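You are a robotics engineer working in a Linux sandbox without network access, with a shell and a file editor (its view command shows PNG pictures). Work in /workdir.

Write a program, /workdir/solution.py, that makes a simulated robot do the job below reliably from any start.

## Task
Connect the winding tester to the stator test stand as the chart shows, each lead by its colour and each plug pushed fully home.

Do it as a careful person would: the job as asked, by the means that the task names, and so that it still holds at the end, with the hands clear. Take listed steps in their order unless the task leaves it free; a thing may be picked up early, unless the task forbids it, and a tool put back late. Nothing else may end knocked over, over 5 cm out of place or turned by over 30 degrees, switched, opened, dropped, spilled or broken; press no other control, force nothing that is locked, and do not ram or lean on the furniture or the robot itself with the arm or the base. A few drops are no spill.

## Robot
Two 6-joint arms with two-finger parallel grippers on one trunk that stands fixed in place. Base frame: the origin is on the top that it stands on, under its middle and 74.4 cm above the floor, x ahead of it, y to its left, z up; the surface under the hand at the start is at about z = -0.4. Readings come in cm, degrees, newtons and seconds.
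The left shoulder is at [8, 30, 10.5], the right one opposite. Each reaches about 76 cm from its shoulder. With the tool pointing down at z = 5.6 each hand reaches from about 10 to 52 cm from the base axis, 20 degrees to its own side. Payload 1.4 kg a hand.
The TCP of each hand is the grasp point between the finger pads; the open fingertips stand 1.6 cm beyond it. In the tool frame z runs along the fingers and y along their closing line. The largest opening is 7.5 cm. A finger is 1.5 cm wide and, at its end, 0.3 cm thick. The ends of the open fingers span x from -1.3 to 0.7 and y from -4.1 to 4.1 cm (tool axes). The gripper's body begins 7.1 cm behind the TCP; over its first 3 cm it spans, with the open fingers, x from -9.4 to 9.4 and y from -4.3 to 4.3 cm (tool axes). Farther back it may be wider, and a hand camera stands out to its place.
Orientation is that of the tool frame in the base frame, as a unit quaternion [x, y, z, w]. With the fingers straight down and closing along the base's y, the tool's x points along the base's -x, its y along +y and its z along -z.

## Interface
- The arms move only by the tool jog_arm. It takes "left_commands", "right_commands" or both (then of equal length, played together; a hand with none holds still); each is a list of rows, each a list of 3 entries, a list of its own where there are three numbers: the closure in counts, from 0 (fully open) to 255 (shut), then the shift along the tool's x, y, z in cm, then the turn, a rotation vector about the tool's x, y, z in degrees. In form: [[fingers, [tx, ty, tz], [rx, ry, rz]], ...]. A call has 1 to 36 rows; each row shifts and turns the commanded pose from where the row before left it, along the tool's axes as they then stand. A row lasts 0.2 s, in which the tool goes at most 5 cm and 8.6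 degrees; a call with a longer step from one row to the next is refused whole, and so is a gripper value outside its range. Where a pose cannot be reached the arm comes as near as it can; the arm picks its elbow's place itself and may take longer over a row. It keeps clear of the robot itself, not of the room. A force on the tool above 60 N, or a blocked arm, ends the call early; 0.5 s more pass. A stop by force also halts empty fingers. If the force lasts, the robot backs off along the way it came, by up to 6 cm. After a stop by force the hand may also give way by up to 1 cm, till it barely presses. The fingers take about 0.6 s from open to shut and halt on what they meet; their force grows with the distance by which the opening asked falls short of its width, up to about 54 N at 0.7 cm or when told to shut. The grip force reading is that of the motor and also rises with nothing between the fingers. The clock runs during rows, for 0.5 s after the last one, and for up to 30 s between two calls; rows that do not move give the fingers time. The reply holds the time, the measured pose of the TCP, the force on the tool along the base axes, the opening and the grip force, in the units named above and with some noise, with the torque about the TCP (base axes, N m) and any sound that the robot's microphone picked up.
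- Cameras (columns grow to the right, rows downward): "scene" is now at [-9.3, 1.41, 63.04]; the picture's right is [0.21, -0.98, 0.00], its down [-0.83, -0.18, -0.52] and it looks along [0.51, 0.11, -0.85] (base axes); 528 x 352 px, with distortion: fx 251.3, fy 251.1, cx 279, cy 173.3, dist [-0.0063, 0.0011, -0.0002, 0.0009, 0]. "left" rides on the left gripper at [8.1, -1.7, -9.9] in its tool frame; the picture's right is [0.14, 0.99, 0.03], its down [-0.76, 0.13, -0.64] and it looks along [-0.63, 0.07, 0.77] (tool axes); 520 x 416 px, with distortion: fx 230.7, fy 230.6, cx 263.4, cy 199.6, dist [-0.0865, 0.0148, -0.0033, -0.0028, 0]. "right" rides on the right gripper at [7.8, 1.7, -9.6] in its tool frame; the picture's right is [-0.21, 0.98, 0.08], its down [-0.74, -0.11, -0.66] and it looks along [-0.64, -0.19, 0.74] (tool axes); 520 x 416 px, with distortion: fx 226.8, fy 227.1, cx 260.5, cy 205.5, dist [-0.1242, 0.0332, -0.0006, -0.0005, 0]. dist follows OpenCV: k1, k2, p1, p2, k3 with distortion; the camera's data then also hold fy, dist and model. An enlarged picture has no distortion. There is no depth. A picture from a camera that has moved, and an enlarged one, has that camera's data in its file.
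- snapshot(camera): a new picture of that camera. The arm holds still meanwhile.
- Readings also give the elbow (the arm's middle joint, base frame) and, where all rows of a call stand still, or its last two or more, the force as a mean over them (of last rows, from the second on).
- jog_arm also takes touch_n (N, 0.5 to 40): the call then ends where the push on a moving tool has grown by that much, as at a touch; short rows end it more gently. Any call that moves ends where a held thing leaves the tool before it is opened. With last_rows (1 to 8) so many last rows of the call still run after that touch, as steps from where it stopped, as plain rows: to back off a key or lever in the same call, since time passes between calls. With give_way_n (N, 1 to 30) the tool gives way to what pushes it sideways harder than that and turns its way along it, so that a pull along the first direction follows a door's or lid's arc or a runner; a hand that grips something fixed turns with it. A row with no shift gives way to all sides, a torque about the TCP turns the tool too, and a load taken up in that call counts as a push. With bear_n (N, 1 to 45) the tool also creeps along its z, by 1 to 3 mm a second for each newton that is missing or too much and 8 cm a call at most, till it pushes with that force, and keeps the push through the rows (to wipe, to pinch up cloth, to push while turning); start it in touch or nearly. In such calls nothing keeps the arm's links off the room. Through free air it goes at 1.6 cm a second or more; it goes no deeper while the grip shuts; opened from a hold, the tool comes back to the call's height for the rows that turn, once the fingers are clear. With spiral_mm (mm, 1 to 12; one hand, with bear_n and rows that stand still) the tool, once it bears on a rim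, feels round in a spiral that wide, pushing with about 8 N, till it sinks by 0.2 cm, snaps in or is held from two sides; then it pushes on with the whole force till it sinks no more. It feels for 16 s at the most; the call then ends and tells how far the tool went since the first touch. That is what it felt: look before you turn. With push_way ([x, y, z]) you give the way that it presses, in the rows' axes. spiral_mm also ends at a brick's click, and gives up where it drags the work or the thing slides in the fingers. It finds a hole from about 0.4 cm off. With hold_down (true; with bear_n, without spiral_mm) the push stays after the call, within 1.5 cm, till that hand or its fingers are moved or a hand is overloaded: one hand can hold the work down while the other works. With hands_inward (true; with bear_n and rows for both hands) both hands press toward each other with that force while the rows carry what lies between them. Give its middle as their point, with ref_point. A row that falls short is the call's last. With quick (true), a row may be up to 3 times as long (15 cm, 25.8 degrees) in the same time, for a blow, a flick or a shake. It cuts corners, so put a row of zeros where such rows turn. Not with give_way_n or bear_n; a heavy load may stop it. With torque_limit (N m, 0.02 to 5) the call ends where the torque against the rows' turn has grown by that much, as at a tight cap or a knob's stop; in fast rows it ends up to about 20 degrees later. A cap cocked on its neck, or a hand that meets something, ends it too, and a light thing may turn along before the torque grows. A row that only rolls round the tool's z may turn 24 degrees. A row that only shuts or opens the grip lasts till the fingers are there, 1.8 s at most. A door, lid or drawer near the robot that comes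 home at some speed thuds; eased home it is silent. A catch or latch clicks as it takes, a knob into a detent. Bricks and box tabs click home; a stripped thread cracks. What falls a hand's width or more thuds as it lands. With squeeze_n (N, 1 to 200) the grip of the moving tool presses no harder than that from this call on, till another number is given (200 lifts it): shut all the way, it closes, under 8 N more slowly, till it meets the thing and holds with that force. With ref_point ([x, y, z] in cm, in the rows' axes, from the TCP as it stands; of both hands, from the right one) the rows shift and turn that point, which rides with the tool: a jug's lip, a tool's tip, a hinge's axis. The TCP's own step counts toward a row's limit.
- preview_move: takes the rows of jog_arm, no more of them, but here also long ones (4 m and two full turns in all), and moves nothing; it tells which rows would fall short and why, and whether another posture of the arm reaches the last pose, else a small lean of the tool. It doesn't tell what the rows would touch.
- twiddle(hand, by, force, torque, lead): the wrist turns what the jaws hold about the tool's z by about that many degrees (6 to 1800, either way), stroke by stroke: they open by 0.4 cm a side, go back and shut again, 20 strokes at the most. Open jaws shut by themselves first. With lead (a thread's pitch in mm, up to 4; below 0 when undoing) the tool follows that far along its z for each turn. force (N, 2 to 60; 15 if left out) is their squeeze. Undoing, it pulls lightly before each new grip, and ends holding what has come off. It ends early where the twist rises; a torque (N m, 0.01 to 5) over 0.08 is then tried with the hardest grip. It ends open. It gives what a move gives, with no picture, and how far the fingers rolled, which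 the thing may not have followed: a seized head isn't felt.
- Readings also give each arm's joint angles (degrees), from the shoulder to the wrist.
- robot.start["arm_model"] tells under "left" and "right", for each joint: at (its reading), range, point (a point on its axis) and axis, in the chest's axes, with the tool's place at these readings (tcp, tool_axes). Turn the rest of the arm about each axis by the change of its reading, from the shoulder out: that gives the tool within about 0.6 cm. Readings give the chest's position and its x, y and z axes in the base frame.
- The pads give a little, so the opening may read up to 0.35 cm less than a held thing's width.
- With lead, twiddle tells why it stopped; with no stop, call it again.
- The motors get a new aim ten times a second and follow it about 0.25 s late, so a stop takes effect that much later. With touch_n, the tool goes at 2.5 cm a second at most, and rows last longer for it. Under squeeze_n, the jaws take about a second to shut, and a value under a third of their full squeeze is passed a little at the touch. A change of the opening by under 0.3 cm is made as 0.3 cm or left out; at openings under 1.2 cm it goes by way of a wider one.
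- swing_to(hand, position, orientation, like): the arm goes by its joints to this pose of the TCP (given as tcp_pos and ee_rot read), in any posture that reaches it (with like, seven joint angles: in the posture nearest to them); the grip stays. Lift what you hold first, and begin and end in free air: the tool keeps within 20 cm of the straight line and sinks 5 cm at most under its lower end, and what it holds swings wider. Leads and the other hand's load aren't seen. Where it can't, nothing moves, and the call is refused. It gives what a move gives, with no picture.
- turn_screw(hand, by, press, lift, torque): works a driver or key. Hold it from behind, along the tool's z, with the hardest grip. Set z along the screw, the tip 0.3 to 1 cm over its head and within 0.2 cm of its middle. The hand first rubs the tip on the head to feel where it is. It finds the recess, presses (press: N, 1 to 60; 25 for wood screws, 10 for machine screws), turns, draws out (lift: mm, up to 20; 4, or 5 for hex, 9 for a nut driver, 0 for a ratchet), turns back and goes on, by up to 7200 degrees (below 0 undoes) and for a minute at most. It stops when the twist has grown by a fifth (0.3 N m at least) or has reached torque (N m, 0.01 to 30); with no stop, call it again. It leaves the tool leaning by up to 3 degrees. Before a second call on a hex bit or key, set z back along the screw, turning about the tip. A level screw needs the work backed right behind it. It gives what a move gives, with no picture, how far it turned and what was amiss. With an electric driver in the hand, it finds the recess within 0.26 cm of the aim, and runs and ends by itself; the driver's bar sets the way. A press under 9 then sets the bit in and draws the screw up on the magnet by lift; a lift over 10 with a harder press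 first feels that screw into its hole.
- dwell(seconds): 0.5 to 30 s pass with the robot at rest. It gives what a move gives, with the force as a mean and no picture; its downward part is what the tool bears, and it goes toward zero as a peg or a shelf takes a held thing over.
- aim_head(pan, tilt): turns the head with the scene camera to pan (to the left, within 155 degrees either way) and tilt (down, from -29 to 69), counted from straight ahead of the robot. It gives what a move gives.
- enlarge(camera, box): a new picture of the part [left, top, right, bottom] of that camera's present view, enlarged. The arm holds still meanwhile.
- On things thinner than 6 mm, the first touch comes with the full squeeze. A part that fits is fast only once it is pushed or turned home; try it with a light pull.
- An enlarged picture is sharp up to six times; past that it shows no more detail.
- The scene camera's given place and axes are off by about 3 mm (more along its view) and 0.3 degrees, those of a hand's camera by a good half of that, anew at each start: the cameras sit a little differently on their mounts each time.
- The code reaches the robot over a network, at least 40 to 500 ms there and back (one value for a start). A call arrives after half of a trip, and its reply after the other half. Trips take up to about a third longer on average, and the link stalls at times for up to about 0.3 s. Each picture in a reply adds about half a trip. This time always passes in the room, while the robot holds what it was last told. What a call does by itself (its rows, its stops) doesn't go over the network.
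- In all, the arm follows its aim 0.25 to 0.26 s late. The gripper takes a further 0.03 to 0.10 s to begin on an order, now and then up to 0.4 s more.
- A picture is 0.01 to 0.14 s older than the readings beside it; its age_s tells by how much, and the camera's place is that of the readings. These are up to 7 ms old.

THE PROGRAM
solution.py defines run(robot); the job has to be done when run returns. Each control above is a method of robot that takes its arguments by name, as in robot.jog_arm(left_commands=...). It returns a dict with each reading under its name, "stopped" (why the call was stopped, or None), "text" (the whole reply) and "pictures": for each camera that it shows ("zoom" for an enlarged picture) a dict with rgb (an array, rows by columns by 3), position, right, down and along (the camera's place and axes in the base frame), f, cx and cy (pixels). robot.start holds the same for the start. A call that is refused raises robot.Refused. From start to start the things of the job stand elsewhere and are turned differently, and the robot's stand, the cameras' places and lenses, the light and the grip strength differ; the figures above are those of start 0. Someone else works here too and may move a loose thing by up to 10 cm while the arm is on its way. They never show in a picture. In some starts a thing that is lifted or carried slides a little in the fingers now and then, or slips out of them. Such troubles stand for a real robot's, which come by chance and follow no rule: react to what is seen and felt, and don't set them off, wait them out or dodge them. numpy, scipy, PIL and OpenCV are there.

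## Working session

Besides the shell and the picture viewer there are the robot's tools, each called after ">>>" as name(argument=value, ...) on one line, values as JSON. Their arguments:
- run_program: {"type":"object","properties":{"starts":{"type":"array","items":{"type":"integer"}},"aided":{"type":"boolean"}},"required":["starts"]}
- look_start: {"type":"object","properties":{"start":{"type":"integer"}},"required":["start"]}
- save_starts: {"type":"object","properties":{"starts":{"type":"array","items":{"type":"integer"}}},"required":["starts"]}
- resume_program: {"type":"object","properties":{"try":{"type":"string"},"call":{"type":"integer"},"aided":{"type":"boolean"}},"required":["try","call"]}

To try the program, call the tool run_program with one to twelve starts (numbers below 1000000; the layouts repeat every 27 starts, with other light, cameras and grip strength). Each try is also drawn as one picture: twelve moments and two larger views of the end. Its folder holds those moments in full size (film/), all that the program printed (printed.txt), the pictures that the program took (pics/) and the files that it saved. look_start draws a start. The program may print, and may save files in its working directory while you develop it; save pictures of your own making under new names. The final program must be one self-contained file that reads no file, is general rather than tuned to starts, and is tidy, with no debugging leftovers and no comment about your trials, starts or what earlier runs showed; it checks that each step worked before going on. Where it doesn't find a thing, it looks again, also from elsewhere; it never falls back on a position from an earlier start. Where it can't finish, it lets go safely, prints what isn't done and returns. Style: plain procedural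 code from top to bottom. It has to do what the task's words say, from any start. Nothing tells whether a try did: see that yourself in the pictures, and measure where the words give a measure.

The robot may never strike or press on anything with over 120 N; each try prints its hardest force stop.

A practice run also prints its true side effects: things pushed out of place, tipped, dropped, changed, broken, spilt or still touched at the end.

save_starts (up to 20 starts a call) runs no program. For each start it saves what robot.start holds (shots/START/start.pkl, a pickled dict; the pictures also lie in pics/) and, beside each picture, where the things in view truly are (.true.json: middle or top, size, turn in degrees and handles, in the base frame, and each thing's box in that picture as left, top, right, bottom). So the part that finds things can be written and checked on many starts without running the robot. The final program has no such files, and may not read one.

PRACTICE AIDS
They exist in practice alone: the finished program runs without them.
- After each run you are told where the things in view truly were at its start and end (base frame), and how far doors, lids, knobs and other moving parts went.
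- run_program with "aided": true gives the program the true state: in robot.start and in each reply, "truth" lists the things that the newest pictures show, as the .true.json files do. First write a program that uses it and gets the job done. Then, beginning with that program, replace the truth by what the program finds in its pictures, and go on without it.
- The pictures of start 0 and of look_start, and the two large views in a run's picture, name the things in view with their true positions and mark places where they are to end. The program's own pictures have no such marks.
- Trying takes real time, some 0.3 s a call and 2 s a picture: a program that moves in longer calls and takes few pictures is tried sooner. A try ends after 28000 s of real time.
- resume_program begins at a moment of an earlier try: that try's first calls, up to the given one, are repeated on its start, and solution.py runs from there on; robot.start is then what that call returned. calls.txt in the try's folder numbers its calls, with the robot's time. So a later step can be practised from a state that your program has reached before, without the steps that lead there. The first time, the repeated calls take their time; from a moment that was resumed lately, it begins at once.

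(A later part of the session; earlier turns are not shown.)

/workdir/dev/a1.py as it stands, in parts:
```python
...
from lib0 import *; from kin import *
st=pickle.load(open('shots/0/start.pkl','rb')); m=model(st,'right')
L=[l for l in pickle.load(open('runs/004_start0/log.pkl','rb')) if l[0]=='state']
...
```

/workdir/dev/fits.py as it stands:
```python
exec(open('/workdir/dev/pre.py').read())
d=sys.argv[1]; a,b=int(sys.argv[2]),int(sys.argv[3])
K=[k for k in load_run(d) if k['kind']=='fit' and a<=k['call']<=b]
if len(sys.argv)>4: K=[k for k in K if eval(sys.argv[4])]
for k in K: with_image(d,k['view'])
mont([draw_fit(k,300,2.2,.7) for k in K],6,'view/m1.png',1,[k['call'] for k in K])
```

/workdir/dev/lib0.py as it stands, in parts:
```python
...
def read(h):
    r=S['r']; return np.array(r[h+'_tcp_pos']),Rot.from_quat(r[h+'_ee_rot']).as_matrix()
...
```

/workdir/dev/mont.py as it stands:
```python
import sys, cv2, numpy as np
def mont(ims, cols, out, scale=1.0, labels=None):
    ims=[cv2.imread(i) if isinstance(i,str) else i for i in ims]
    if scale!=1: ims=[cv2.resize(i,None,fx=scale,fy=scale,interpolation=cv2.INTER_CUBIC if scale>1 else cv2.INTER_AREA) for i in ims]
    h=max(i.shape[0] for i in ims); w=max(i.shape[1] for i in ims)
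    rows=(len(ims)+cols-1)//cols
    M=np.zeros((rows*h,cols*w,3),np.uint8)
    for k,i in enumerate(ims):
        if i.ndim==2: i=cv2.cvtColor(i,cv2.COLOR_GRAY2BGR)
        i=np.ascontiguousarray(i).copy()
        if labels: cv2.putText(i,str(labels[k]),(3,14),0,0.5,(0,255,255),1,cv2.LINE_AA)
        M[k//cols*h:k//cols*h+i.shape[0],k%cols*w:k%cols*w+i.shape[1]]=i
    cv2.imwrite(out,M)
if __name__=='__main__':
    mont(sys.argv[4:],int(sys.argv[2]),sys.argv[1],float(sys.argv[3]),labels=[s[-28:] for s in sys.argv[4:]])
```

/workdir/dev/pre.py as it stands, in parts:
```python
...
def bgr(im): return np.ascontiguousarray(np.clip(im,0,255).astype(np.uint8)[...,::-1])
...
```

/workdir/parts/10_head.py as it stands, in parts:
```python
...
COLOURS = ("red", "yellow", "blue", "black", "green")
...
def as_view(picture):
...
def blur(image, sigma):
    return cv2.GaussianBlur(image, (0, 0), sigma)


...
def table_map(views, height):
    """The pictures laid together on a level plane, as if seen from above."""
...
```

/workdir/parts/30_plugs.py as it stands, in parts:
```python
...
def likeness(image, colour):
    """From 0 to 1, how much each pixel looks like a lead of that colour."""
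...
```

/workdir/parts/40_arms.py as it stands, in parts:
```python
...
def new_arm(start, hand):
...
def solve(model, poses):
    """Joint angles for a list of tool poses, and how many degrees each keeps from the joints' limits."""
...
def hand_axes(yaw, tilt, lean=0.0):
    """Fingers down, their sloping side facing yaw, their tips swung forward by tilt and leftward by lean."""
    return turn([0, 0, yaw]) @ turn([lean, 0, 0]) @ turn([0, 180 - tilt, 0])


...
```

```bash
cd /workdir && cat > dev/c1.py <<'EOF'
exec(open('/workdir/dev/pre.py').read())
ims=[];labs=[]
for s in [int(a) for a in sys.argv[1:]]:
    L=pickle.load(open(f'runs/005_start{s}/log.pkl','rb'))
    views=[as_view(e[3]) for e in L if e[1]=='tile']
    im,seen=table_map(views,0)
    ims.append(cv2.resize(bgr(im),None,fx=.58,fy=.58,interpolation=cv2.INTER_AREA)); labs.append(s)
mont(ims,3,'view/m1.png',1,labs)
EOF
python3 dev/c1.py 0 1 3 4 5 7 9 10 11 14 22 23; cat shots/0/pics/000_scene.true.json | head -c 2500
```

```text
{"time_s": 0.0, "things": [{"name": "red test lead", "centre": [29.7, -1.5, -0.1], "corners": [[34.4, 20.7, 0.3], [25.3, -22.8, 0.3], [25.3, -22.8, 0.3], [34.4, 20.7, 0.3]], "top_z": 0.3, "box": [245, 148, 390, 205]}, {"name": "red plug", "centre": [34.5, 23.6, 0.3], "size": [1.4, 1.4, 6.0], "yaw": -155.0, "tilt": 90, "foot_top_z": [-0.4, 1.0], "box": [227, 144, 246, 151]}, {"name": "red plug", "centre": [26.2, -25.6, 0.3], "size": [1.4, 1.4, 6.0], "yaw": -178.0, "tilt": 90, "foot_top_z": [-0.4, 1.0], "box": [390, 197, 411, 203]}, {"name": "yellow test lead", "centre": [20.8, 9.6, -0.1], "corners": [[23.4, 32.2, 0.3], [23.4, 32.2, 0.3], [21.4, -13.3, 0.4], [21.4, -13.3, 0.4]], "top_z": 0.4, "box": [198, 171, 354, 209]}, {"name": "yellow plug", "centre": [22.6, 35.0, 0.3], "size": [1.4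, 1.4, 6.0], "yaw": -155.0, "tilt": 90, "foot_top_z": [-0.4, 1.0], "box": [181, 170, 198, 176]}, {"name": "yellow plug", "centre": [21.7, -16.2, 0.3], "size": [1.4, 1.4, 6.0], "yaw": -84.0, "tilt": 89, "foot_top_z": [-0.4, 1.1], "box": [354, 205, 378, 212]}, {"name": "blue test lead", "centre": [39.2, 8.8, -0.1], "corners": [[42.2, 31.2, 0.3], [42.2, 31.2, 0.3], [37.6, -14.1, 0.3], [37.6, -14.1, 0.3]], "top_z": 0.3, "box": [221, 125, 359, 159]}, {"name": "blue plug", "centre": [42.8, 34.1, 0.3], "size": [1.4, 1.4, 6.0], "yaw": -35.0, "tilt": 90, "foot_top_z": [-0.4, 1.0], "box": [206, 119, 222, 127]}, {"name": "blue plug", "centre": [36.9, -16.9, 0.3], "size": [1.4, 1.4, 6.0], "yaw": -52.0, "tilt": 90, "foot_top_z": [-0.4, 1.0], "box": [359, 159, 379, 167]}, {"name": "black test lead", "centre": [24.5, 2.0, -0.1], "corners": [[28.0, 23.4, 0.3], [14.9, -16.8, 0.3], [14.9, -16.8, 0.3], [28.0, 23.4, 0.3]], "top_z": 0.3, "box": [232, 164, 367, 234]}, {"name": "black plug", "centre": [28.8, 26.2, 0.3], "size": [1.4, 1.4, 6.0], "yaw": -85.0, "tilt": 90, "foot_top_z": [-0.4, 1.0], "box": [214, 157, 232, 166]}, {"name": "black plug", "centre": [13.9, -19.6, 0.3], "size": [1.4, 1.4, 6.0], "yaw": -178.0, "tilt": 90, "foot_top_z": [-0.4, 1.0], "box": [366, 232, 390, 246]}, {"name": "green test lead", "centre": [34.1, -6.0, 0.0], "corners": [[41.8, 15.8, 0.3], [28.6, -27.8, 0.3], [28.6, -27.8, 0.3], [41.8, 15.8, 0.3]], "top_z": 0.3, "box": [266, 133, 409, 195]}, {"name": "green plug", "centre": [42.7, 18.6, 0.3], "size": [1.4, 1.4, 6.0], "yaw": -144.0, "tilt": 90, "foot_top_z": [-0.4, 1.0], "box": [251, 127, 267, 134]}, {"name": "green plug", "centre": [28.9, -30.7, 0.3], "size": [1.4, 1.
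```

View /workdir/view/m1.png

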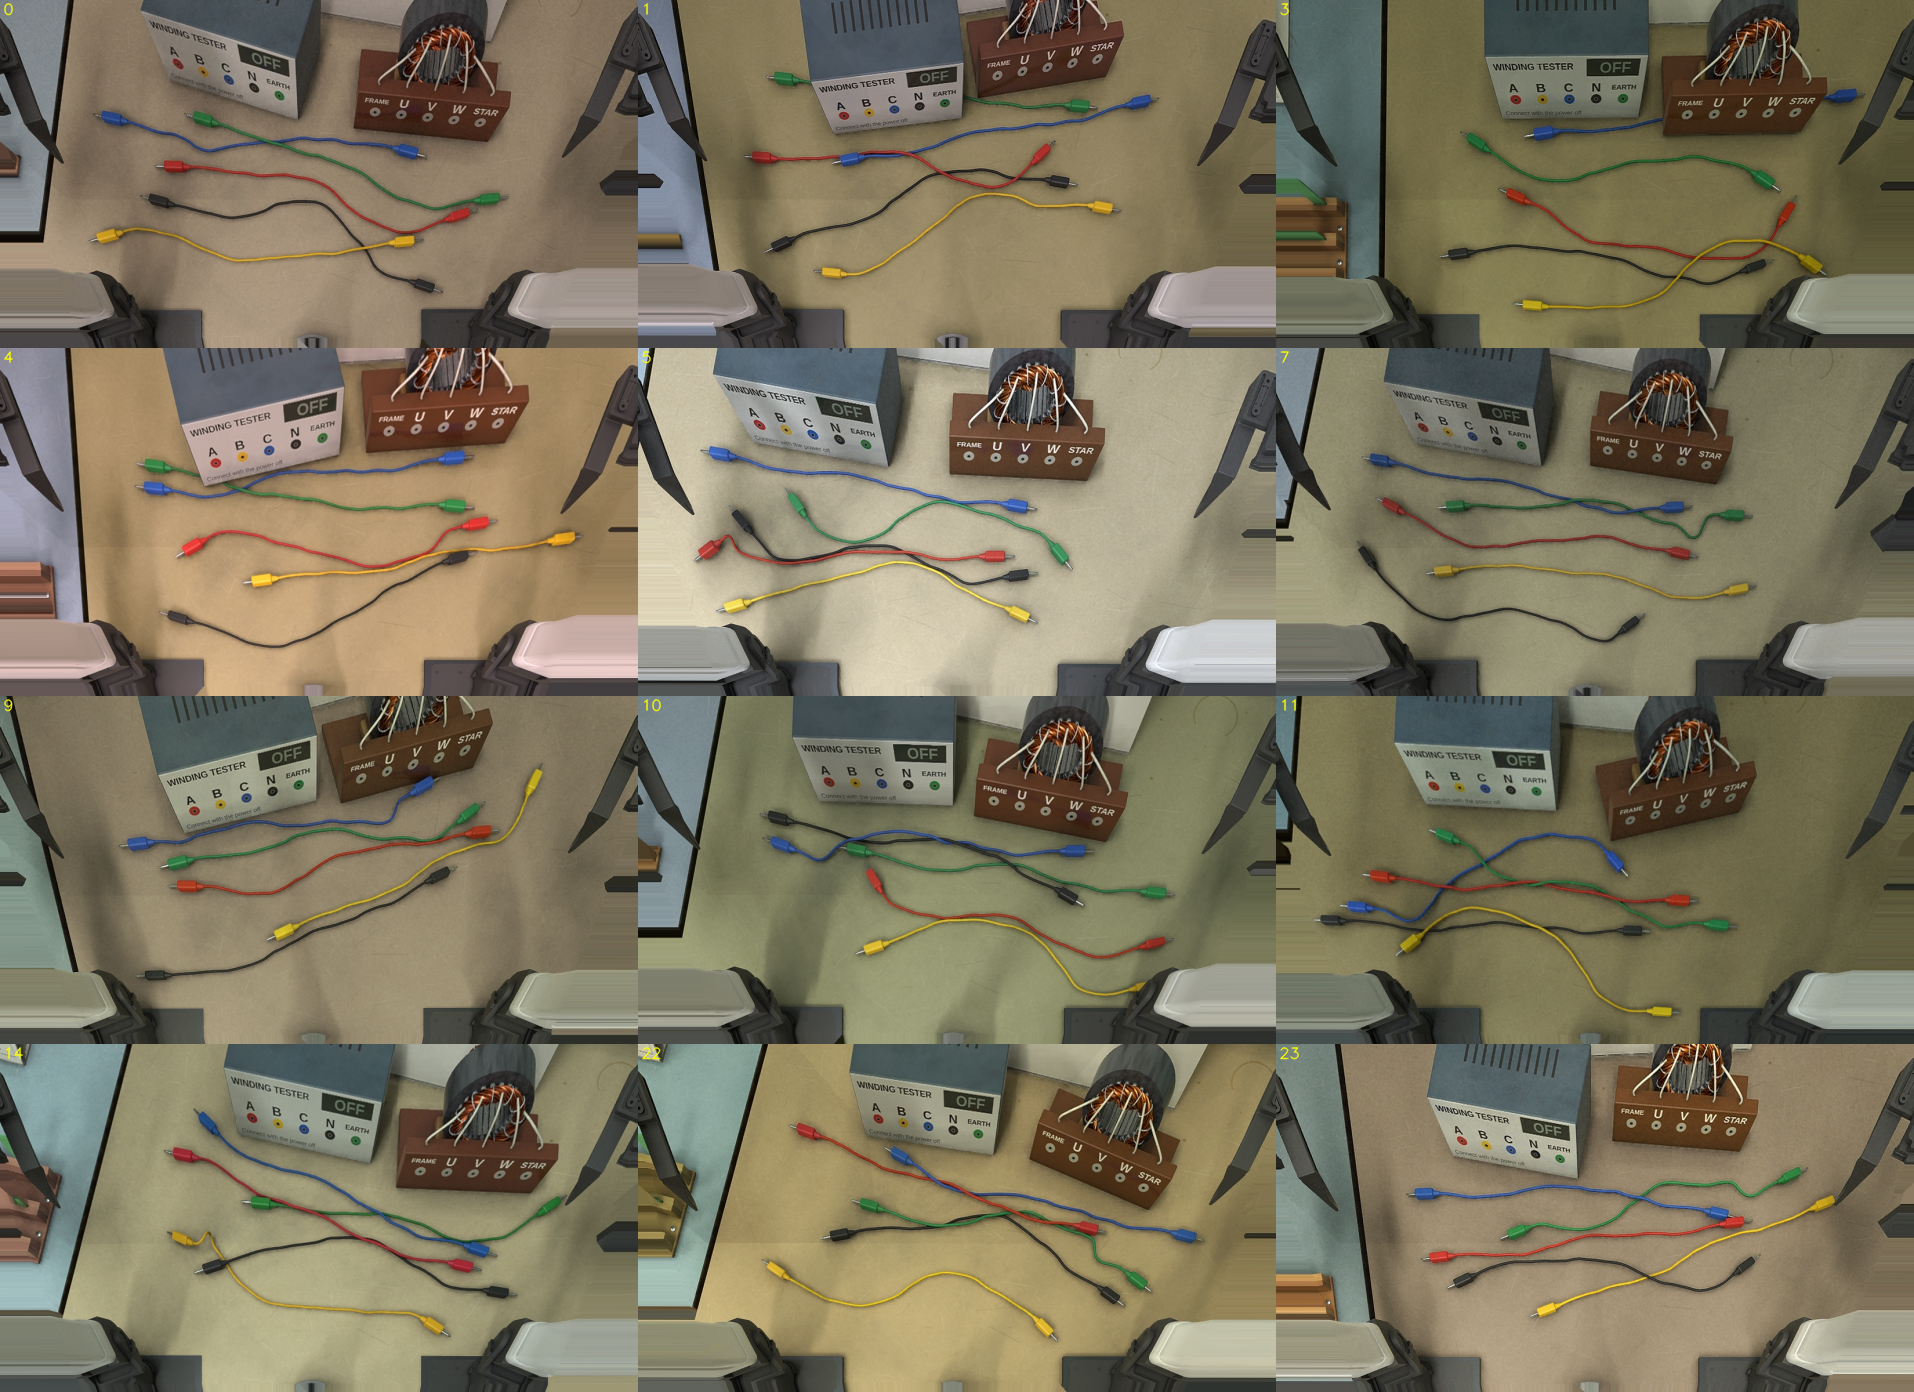

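```bash
cd /workdir && cat > dev/c2.py <<'EOF'
exec(open('/workdir/dev/pre.py').read())
ims=[];labs=[]
for s in (1,3,9):
    L=pickle.load(open(f'runs/005_start{s}/log.pkl','rb'))
    if s==1: print([(e[0],e[1]) if e[0]!='state' else 'state' for e in L])
    for e in L:
        if e[0]!='state' and e[1] in('tester','chart'):
            ims.append(bgr(as_view(e[3])['image'])); labs.append(f'{s} {e[1]}')
mont(ims,3,'view/m1.png',1,labs)
EOF
python3 dev/c2.py
```

```text
['state', 'state', ('pic', 'scene'), ('zoom', 'tile'), ('zoom', 'tile'), ('zoom', 'tile'), ('zoom', 'tile'), ('zoom', 'tile'), ('zoom', 'tile'), ('zoom', 'tester'), ('zoom', 'stand'), ('zoom', 'chart'), 'state', ('pic', 'panel'), 'state', ('pic', 'panel'), 'state', ('pic', 'panel'), 'state', ('pic', 'panel'), 'state', ('pic', 'panel'), 'state', ('pic', 'panel'), 'state', ('pic', 'panel'), 'state', ('pic', 'panel'), 'state', ('pic', 'panel'), 'state', ('pic', 'panel'), 'state', ('pic', 'panel'), 'state', ('pic', 'panel'), 'state', ('pic', 'panel'), 'state', ('pic', 'panel')]
```

View /workdir/view/m1.png

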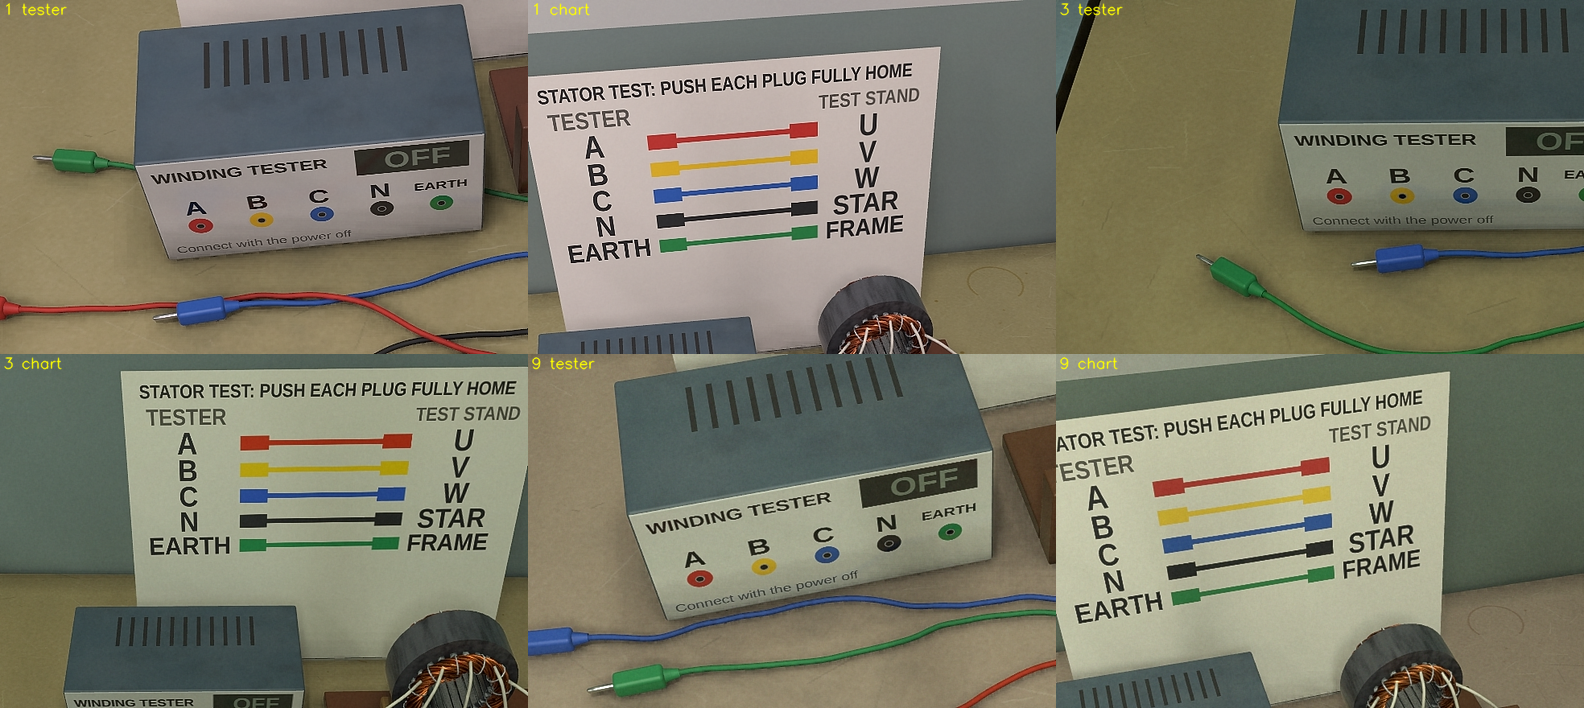

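```bash
cd /workdir && python3 dev/fits.py runs/012_start0 42 90 "k['view']['image'].shape[0]>400 if 'image' in k['view'] else k['search']!=.5" && cat > dev/c3.py <<'EOF'
exec(open('/workdir/dev/pre.py').read())
st=pickle.load(open('shots/0/start.pkl','rb'))
arm=new_arm(st,'left'); print(arm['model']['range'], arm['model']['points'])
H=np.arange(-120,150,10)
for x in (18,24,30,36,42):
    row=[]
    for y in (-5,3,10,17,24,31,38):
        q,room=solve(arm['model'],[(np.array([x,y,1.]),hand_axes(h,40)) for h in H])
        ok=H[room>6]; row.append(f'{ok.min():4d}..{ok.max():4d}' if len(ok) else '    --    ')
    print(x,*row)
D=[]
for s in list(range(16))+[43]+list(range(17,27)):
    T=json.load(open(f'shots/{s}/pics/000_scene.true.json'))['things']
    d=[t for t in T if 'tester' in t['name'] or 'stand' in t['name']]
    if len(d)==2: D.append((s,round(float(np.linalg.norm(np.subtract(d[0]['centre'],d[1]['centre'])[:2])))))
print(D)
EOF
python3 dev/c3.py
```

```text
[[-148.  173.]
 [ -88.  118.]
 [   2.  175.]
 [ -88.   88.]
 [   2.  178.]
 [-118.  118.]] [[ 6.   30.01  6.4 ]
 [ 8.   29.99 10.49]
 [19.26 29.87 34.37]
 [44.45 29.62 35.62]
 [48.31 29.58 28.17]
 [44.32 29.59 24.69]]
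18 -120..  20 -120..  20 -120..  30 -120..  30 -100..  40  -60..  70  -40.. 110
24 -120..  30 -120..  30 -120..  40 -120..  50 -100..  60  -80..  80  -60.. 110
30 -120..  40 -120..  40 -120..  50 -120..  60 -100..  70  -80..  90  -70.. 100
36 -120..  40 -120..  50 -120..  60 -110..  70 -100..  80  -90..  90  -70.. 100
42 -120..  40 -120..  50 -120..  60 -110..  70 -100..  80  -90..  90  -80.. 100
[(5, 33), (10, 28), (11, 30)]
```

View /workdir/view/m1.png

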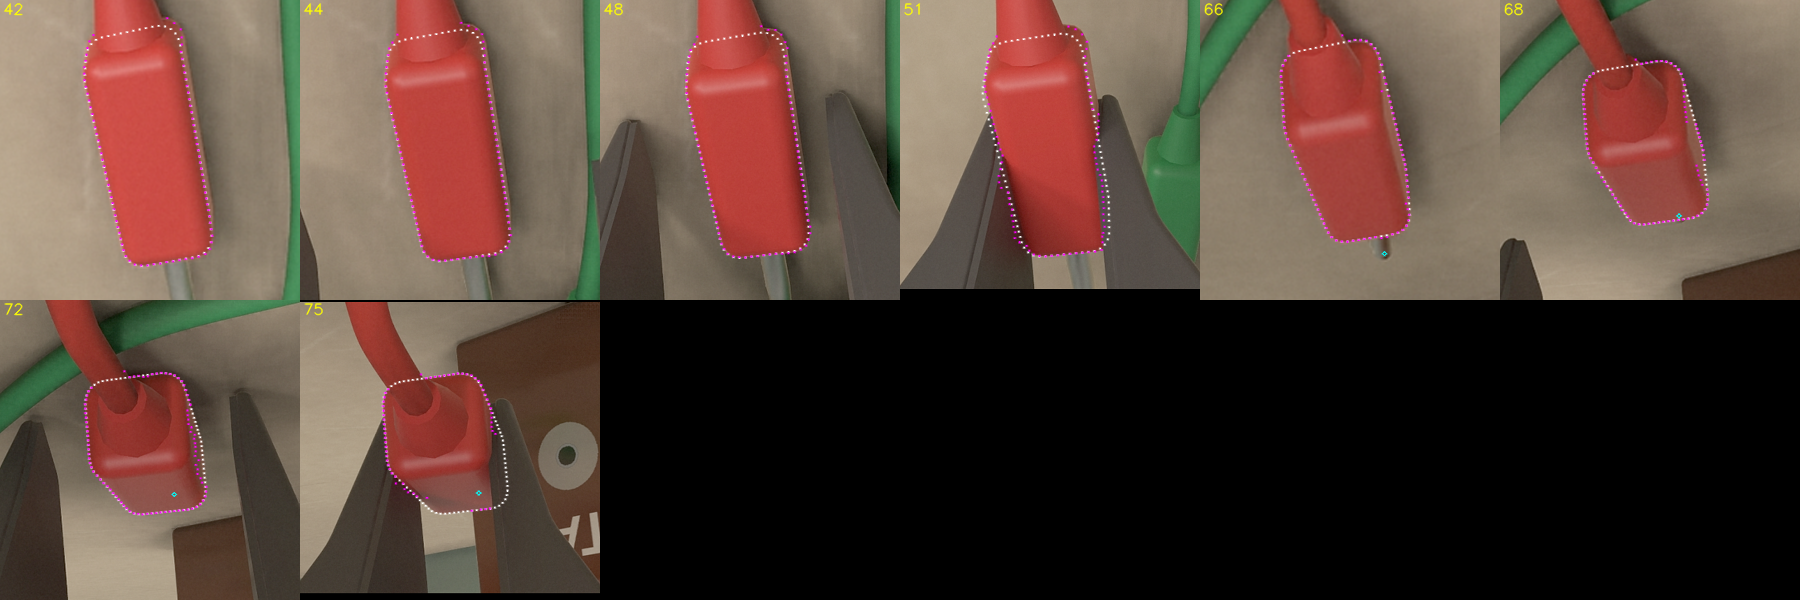

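```bash
cd /workdir && grep -E "tip|push|held" runs/013_start0/log.txt | cut -c1-150; echo; cat runs/015_start0/log.txt | cut -c1-200 | head -50; cat runs/015_start0/calls.txt | tail -3 | cut -c1-300
```

```text
[1 0s] held [-0.08 -0.06  1.34] [-0.01 -0.38 -0.  ] 0.69
[2 0s] tip [-2.94 -0.06 -0.26] [ 0.06 -0.42 -0.13] panel [-0.04  0.06  0.14  0.15  0.24  0.06]
[6 117s] tip [-1.04  0.26  0.13] [-0.05 -0.09  0.29] panel [ 0.04 -0.15  0.15  0.21  0.16 -0.24]
[10 121s] tip [-0.39 -0.35 -0.22] [-0.43  0.23 -0.16] panel [-0.06 -0.    0.13  0.2   0.21 -0.04]
[14 126s] tip [-0.34  0.02 -0.05] [-0.18  0.01  0.12] panel [-0.01 -0.1   0.15  0.19  0.21 -0.21]
[16 128s] push 0 0 [-4.57, -2.85, -0.8]
[17 128s] tip [-0.18  0.15 -0.01] [-0.19  0.06  0.09] panel [ 0.02 -0.14  0.1   0.16  0.22 -0.27]
[19 131s] push -0.20 1 [-5.81, -2.85, -1.0]
[20 131s] tip [0.2  0.02 0.05] [-0.09 -0.1  -0.17] panel [ 0.01 -0.13  0.13  0.24  0.32 -0.26]
[22 133s] push -0.50 1 [-6.47, -2.73, -0.83]
[23 133s] tip [0.3  0.02 0.04] [-0.12  0.01 -0.  ] panel [ 0.03 -0.17  0.1   0.23  0.34 -0.34]
[25 136s] push -0.90 1 [-6.78, -2.81, -0.84]
[26 136s] tip [ 0.61 -0.    0.05] [-0.21  0.22 -0.02] panel [ 0.03 -0.15  0.12  0.24  0.29 -0.27]
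[28 138s] push -1.30 1 [-7.77, -2.76, 0.12]
[29 138s] tip [0.93 0.   0.04] [-0.31  0.4   0.17] panel [ 0.04 -0.17  0.12  0.22  0.22 -0.29]
[31 141s] push -1.70 1 [-9.14, -2.7, 0.63]
[32 141s] tip [1.02 0.01 0.03] [-0.33  0.95  0.55] panel [ 0.05 -0.18  0.1   0.23  0.23 -0.34]
[34 143s] push -1.70 3 [-10.09, -2.77, 0.77]
[35 143s] tip [1.07 0.01 0.03] [-0.32  0.96  0.59] panel [ 0.06 -0.21  0.1   0.17  0.23 -0.4 ]
[37 146s] push -1.70 5 [-9.56, -2.29, 0.83]
[38 146s] tip [1.11 0.01 0.03] [-0.43  1.09  0.57] panel [ 0.08 -0.19  0.14  0.19  0.15 -0.41]
[40 149s] push -1.70 7 [-10.49, -1.24, 1.36]
[41 149s] tip [1.14 0.   0.04] [-0.4   1.06  0.55] panel [ 0.12 -0.2   0.13  0.24  0.09 -0.47]
[43 151s] push -1.70 9 [-12.23, -1.37, 0.2]
[44 151s] tip [1.14 0.   0.04] [-0.4   1.07  0.54] panel [ 0.13 -0.22  0.15  0.24  0.06 -0.5 ]
[46 154s] push -1.70 12 [-13.04, -0.36, -1.68]
[47 154s] tip [1.17 0.01 0.04] [0.04 1.16 0.72] panel [ 0.31 -0.21  0.2   0.25 -0.06 -0.83]

[1 161s]     drive r 4 q [ 32.   3. 125.  21. 112.  31.] lead [-0.1   0.31 -0.26 -0.48  0.53  0.55] tcp [38.23, -14.52, 4.49] F [0.8, 1.0, 0.0] w 1.28
[2 161s] held [ 0.14 -0.01  1.16] [-0.05 -0.39 -0.  ] 0.66
[3 161s] tip [0.91 0.07 0.05] [0.07 1.17 0.66] panel [ 0.13 -0.14  0.11  0.11  0.2  -0.52]
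[4 164s]     drive r 5 q [ 33.   2. 127.  18. 113.  32.] lead [ 0.86 -0.99  0.85  2.24  1.67  1.2 ] tcp [38.07, -14.31, 4.37] F [9.0, 2.4, -0.8] w 1.28
[5 164s] tip [0.9  0.07 0.06] [ 1.02 -0.91 -0.51] panel [ 0.02  0.02  0.13  0.18  0.27 -0.25]
[6 166s]     drive r 4 q [ 33.   3. 125.  20. 113.  31.] lead [-0.3   1.49 -1.23 -1.7  -0.03 -0.27] tcp [38.26, -14.51, 4.43] F [-5.1, -1.6, 1.2] w 1.28
[6 166s] pulse 3
[7 166s] tip [0.91 0.07 0.05] [0.16 0.46 0.25] panel [ 0.16 -0.15  0.1   0.16  0.2  -0.61]
[8 168s]     drive r 6 q [ 33.   2. 127.  19. 114.  32.] lead [ 0.72 -1.08  0.98  1.98  1.33  1.06] tcp [38.08, -14.34, 4.36] F [8.6, 2.0, 0.1] w 1.28
[9 168s] tip [0.91 0.06 0.06] [ 0.85 -0.88 -0.65] panel [ 0.01 -0.02  0.12  0.13  0.24 -0.35]
[10 170s]     drive r 4 q [ 33.   3. 125.  21. 113.  31.] lead [-0.43  1.34 -0.94 -2.16 -0.17 -0.21] tcp [38.25, -14.51, 4.43] F [-8.4, -2.9, 1.9] w 1.28
[10 170s] pulse 6
[11 170s] tip [0.92 0.07 0.04] [-0.15  0.57  0.21] panel [ 0.13 -0.15  0.09  0.18  0.29 -0.57]
[12 173s]     drive r 6 q [ 33.   2. 127.  18. 114.  32.] lead [ 0.79 -0.98  0.86  2.23  1.44  1.24] tcp [38.09, -14.34, 4.38] F [8.9, 2.0, -0.6] w 1.28
[13 173s] tip [0.92 0.06 0.06] [ 0.99 -0.95 -0.55] panel [ 0.02 -0.    0.15  0.11  0.28 -0.26]
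[14 175s]     drive r 5 q [ 32.   3. 125.  20. 113.  31.] lead [-0.3   1.4  -1.09 -1.74 -0.07 -0.13] tcp [38.32, -14.52, 4.44] F [-5.6, -3.1, 0.1] w 1.28
[14 175s] pulse 8
[15 175s] tip [0.96 0.06 0.05] [0.13 0.49 0.22] panel [ 0.17 -0.15  0.11  0.14  0.24 -0.54]
[16 178s]     drive r 6 q [ 33.   2. 126.  19. 114.  32.] lead [ 0.67 -1.29  1.26  1.75  1.15  1.08] tcp [38.14, -14.33, 4.38] F [9.2, 3.4, 0.1] w 1.28
[17 178s] tip [0.96 0.06 0.06] [ 0.59 -0.9  -0.69] panel [ 0.02  0.    0.14  0.14  0.31 -0.27]
[18 180s]     drive r 6 q [ 32.   3. 125.  20. 112.  31.] lead [-0.11  1.38 -1.1  -1.64  0.17 -0.09] tcp [38.4, -14.55, 4.43] F [-5.6, -2.4, 0.0] w 1.28
[18 180s] pulse 10
[19 180s] tip [1.08 0.06 0.05] [0.23 0.45 0.21] panel [ 0.13 -0.16  0.09  0.18  0.3  -0.54]
[20 183s]     drive r 6 q [ 33.   2. 127.  18. 113.  32.] lead [ 0.95 -1.21  1.12  2.28  1.62  1.39] tcp [38.23, -14.33, 4.4] F [12.5, 2.3, -0.4] w 1.28
[21 183s] tip [1.08 0.05 0.07] [ 0.97 -0.93 -0.5 ] panel [ 0.    0.04  0.14  0.19  0.29 -0.23]
[22 185s]     drive r 6 q [ 32.   3. 125.  20. 113.  31.] lead [-0.27  1.08 -0.98 -1.23 -0.48 -0.38] tcp [38.56, -14.52, 4.42] F [-4.5, -2.4, 0.9] w 1.28 heard: snap
[22 185s] pulse 12
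[23 185s] tip [1.26 0.06 0.07] [ 0.17  0.05 -0.27] panel [ 0.12 -0.14  0.1   0.17  0.25 -0.47]
[23 185s] dict_keys(['stopped', 'text', 'time_s', 'left_tcp_pos', 'left_ee_rot', 'left_contact_force', 'left_mean force', 'left_ft_torque', 'left_width', 'left_grip_force', 'left_joint angles', 'left_
[23 185s] END real 48.29 cpu 3.29
148 182.9 s snapshot
149 185.2 s jog_arm
150 185.4 s snapshot
```

```bash
cd /workdir && grep dict_keys runs/015_start0/log.txt | cut -c190-700; cat runs/015_start0/printed.txt | head; cat > dev/c4.py <<'EOF'
exec(open('/workdir/dev/pre.py').read())
ims=[];labs=[]
for s in (4,10,14,22):
    L=pickle.load(open(f'runs/005_start{s}/log.pkl','rb'))
    views=[as_view(e[3]) for e in L if e[1]=='tile']
    im,seen=table_map(views,0.1)
    M=[likeness(blur(im,1),c)*seen for c in COLOURS]
    C=np.array([(0,0,255),(0,255,255),(255,60,0),(255,255,255),(0,200,0)])
    o=sum(m[...,None]*c for m,c in zip(M,C))
    ims.append(np.clip(o,0,255).astype(np.uint8)); labs.append(s)
mont(ims,2,'view/m1.png',.8,labs)
EOF
python3 dev/c4.py
```

```text
es', 'left_elbow', 'right_tcp_pos', 'right_ee_rot', 'right_contact_force', 'right_mean force', 'right_ft_torque', 'right_width', 'right_grip_force', 'right_joint angles', 'right_elbow', "right joints allow a turn about the tool's z of", 'chest position', 'chest axes', 'head pan, tilt', 'heard', 'pictures'])
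```

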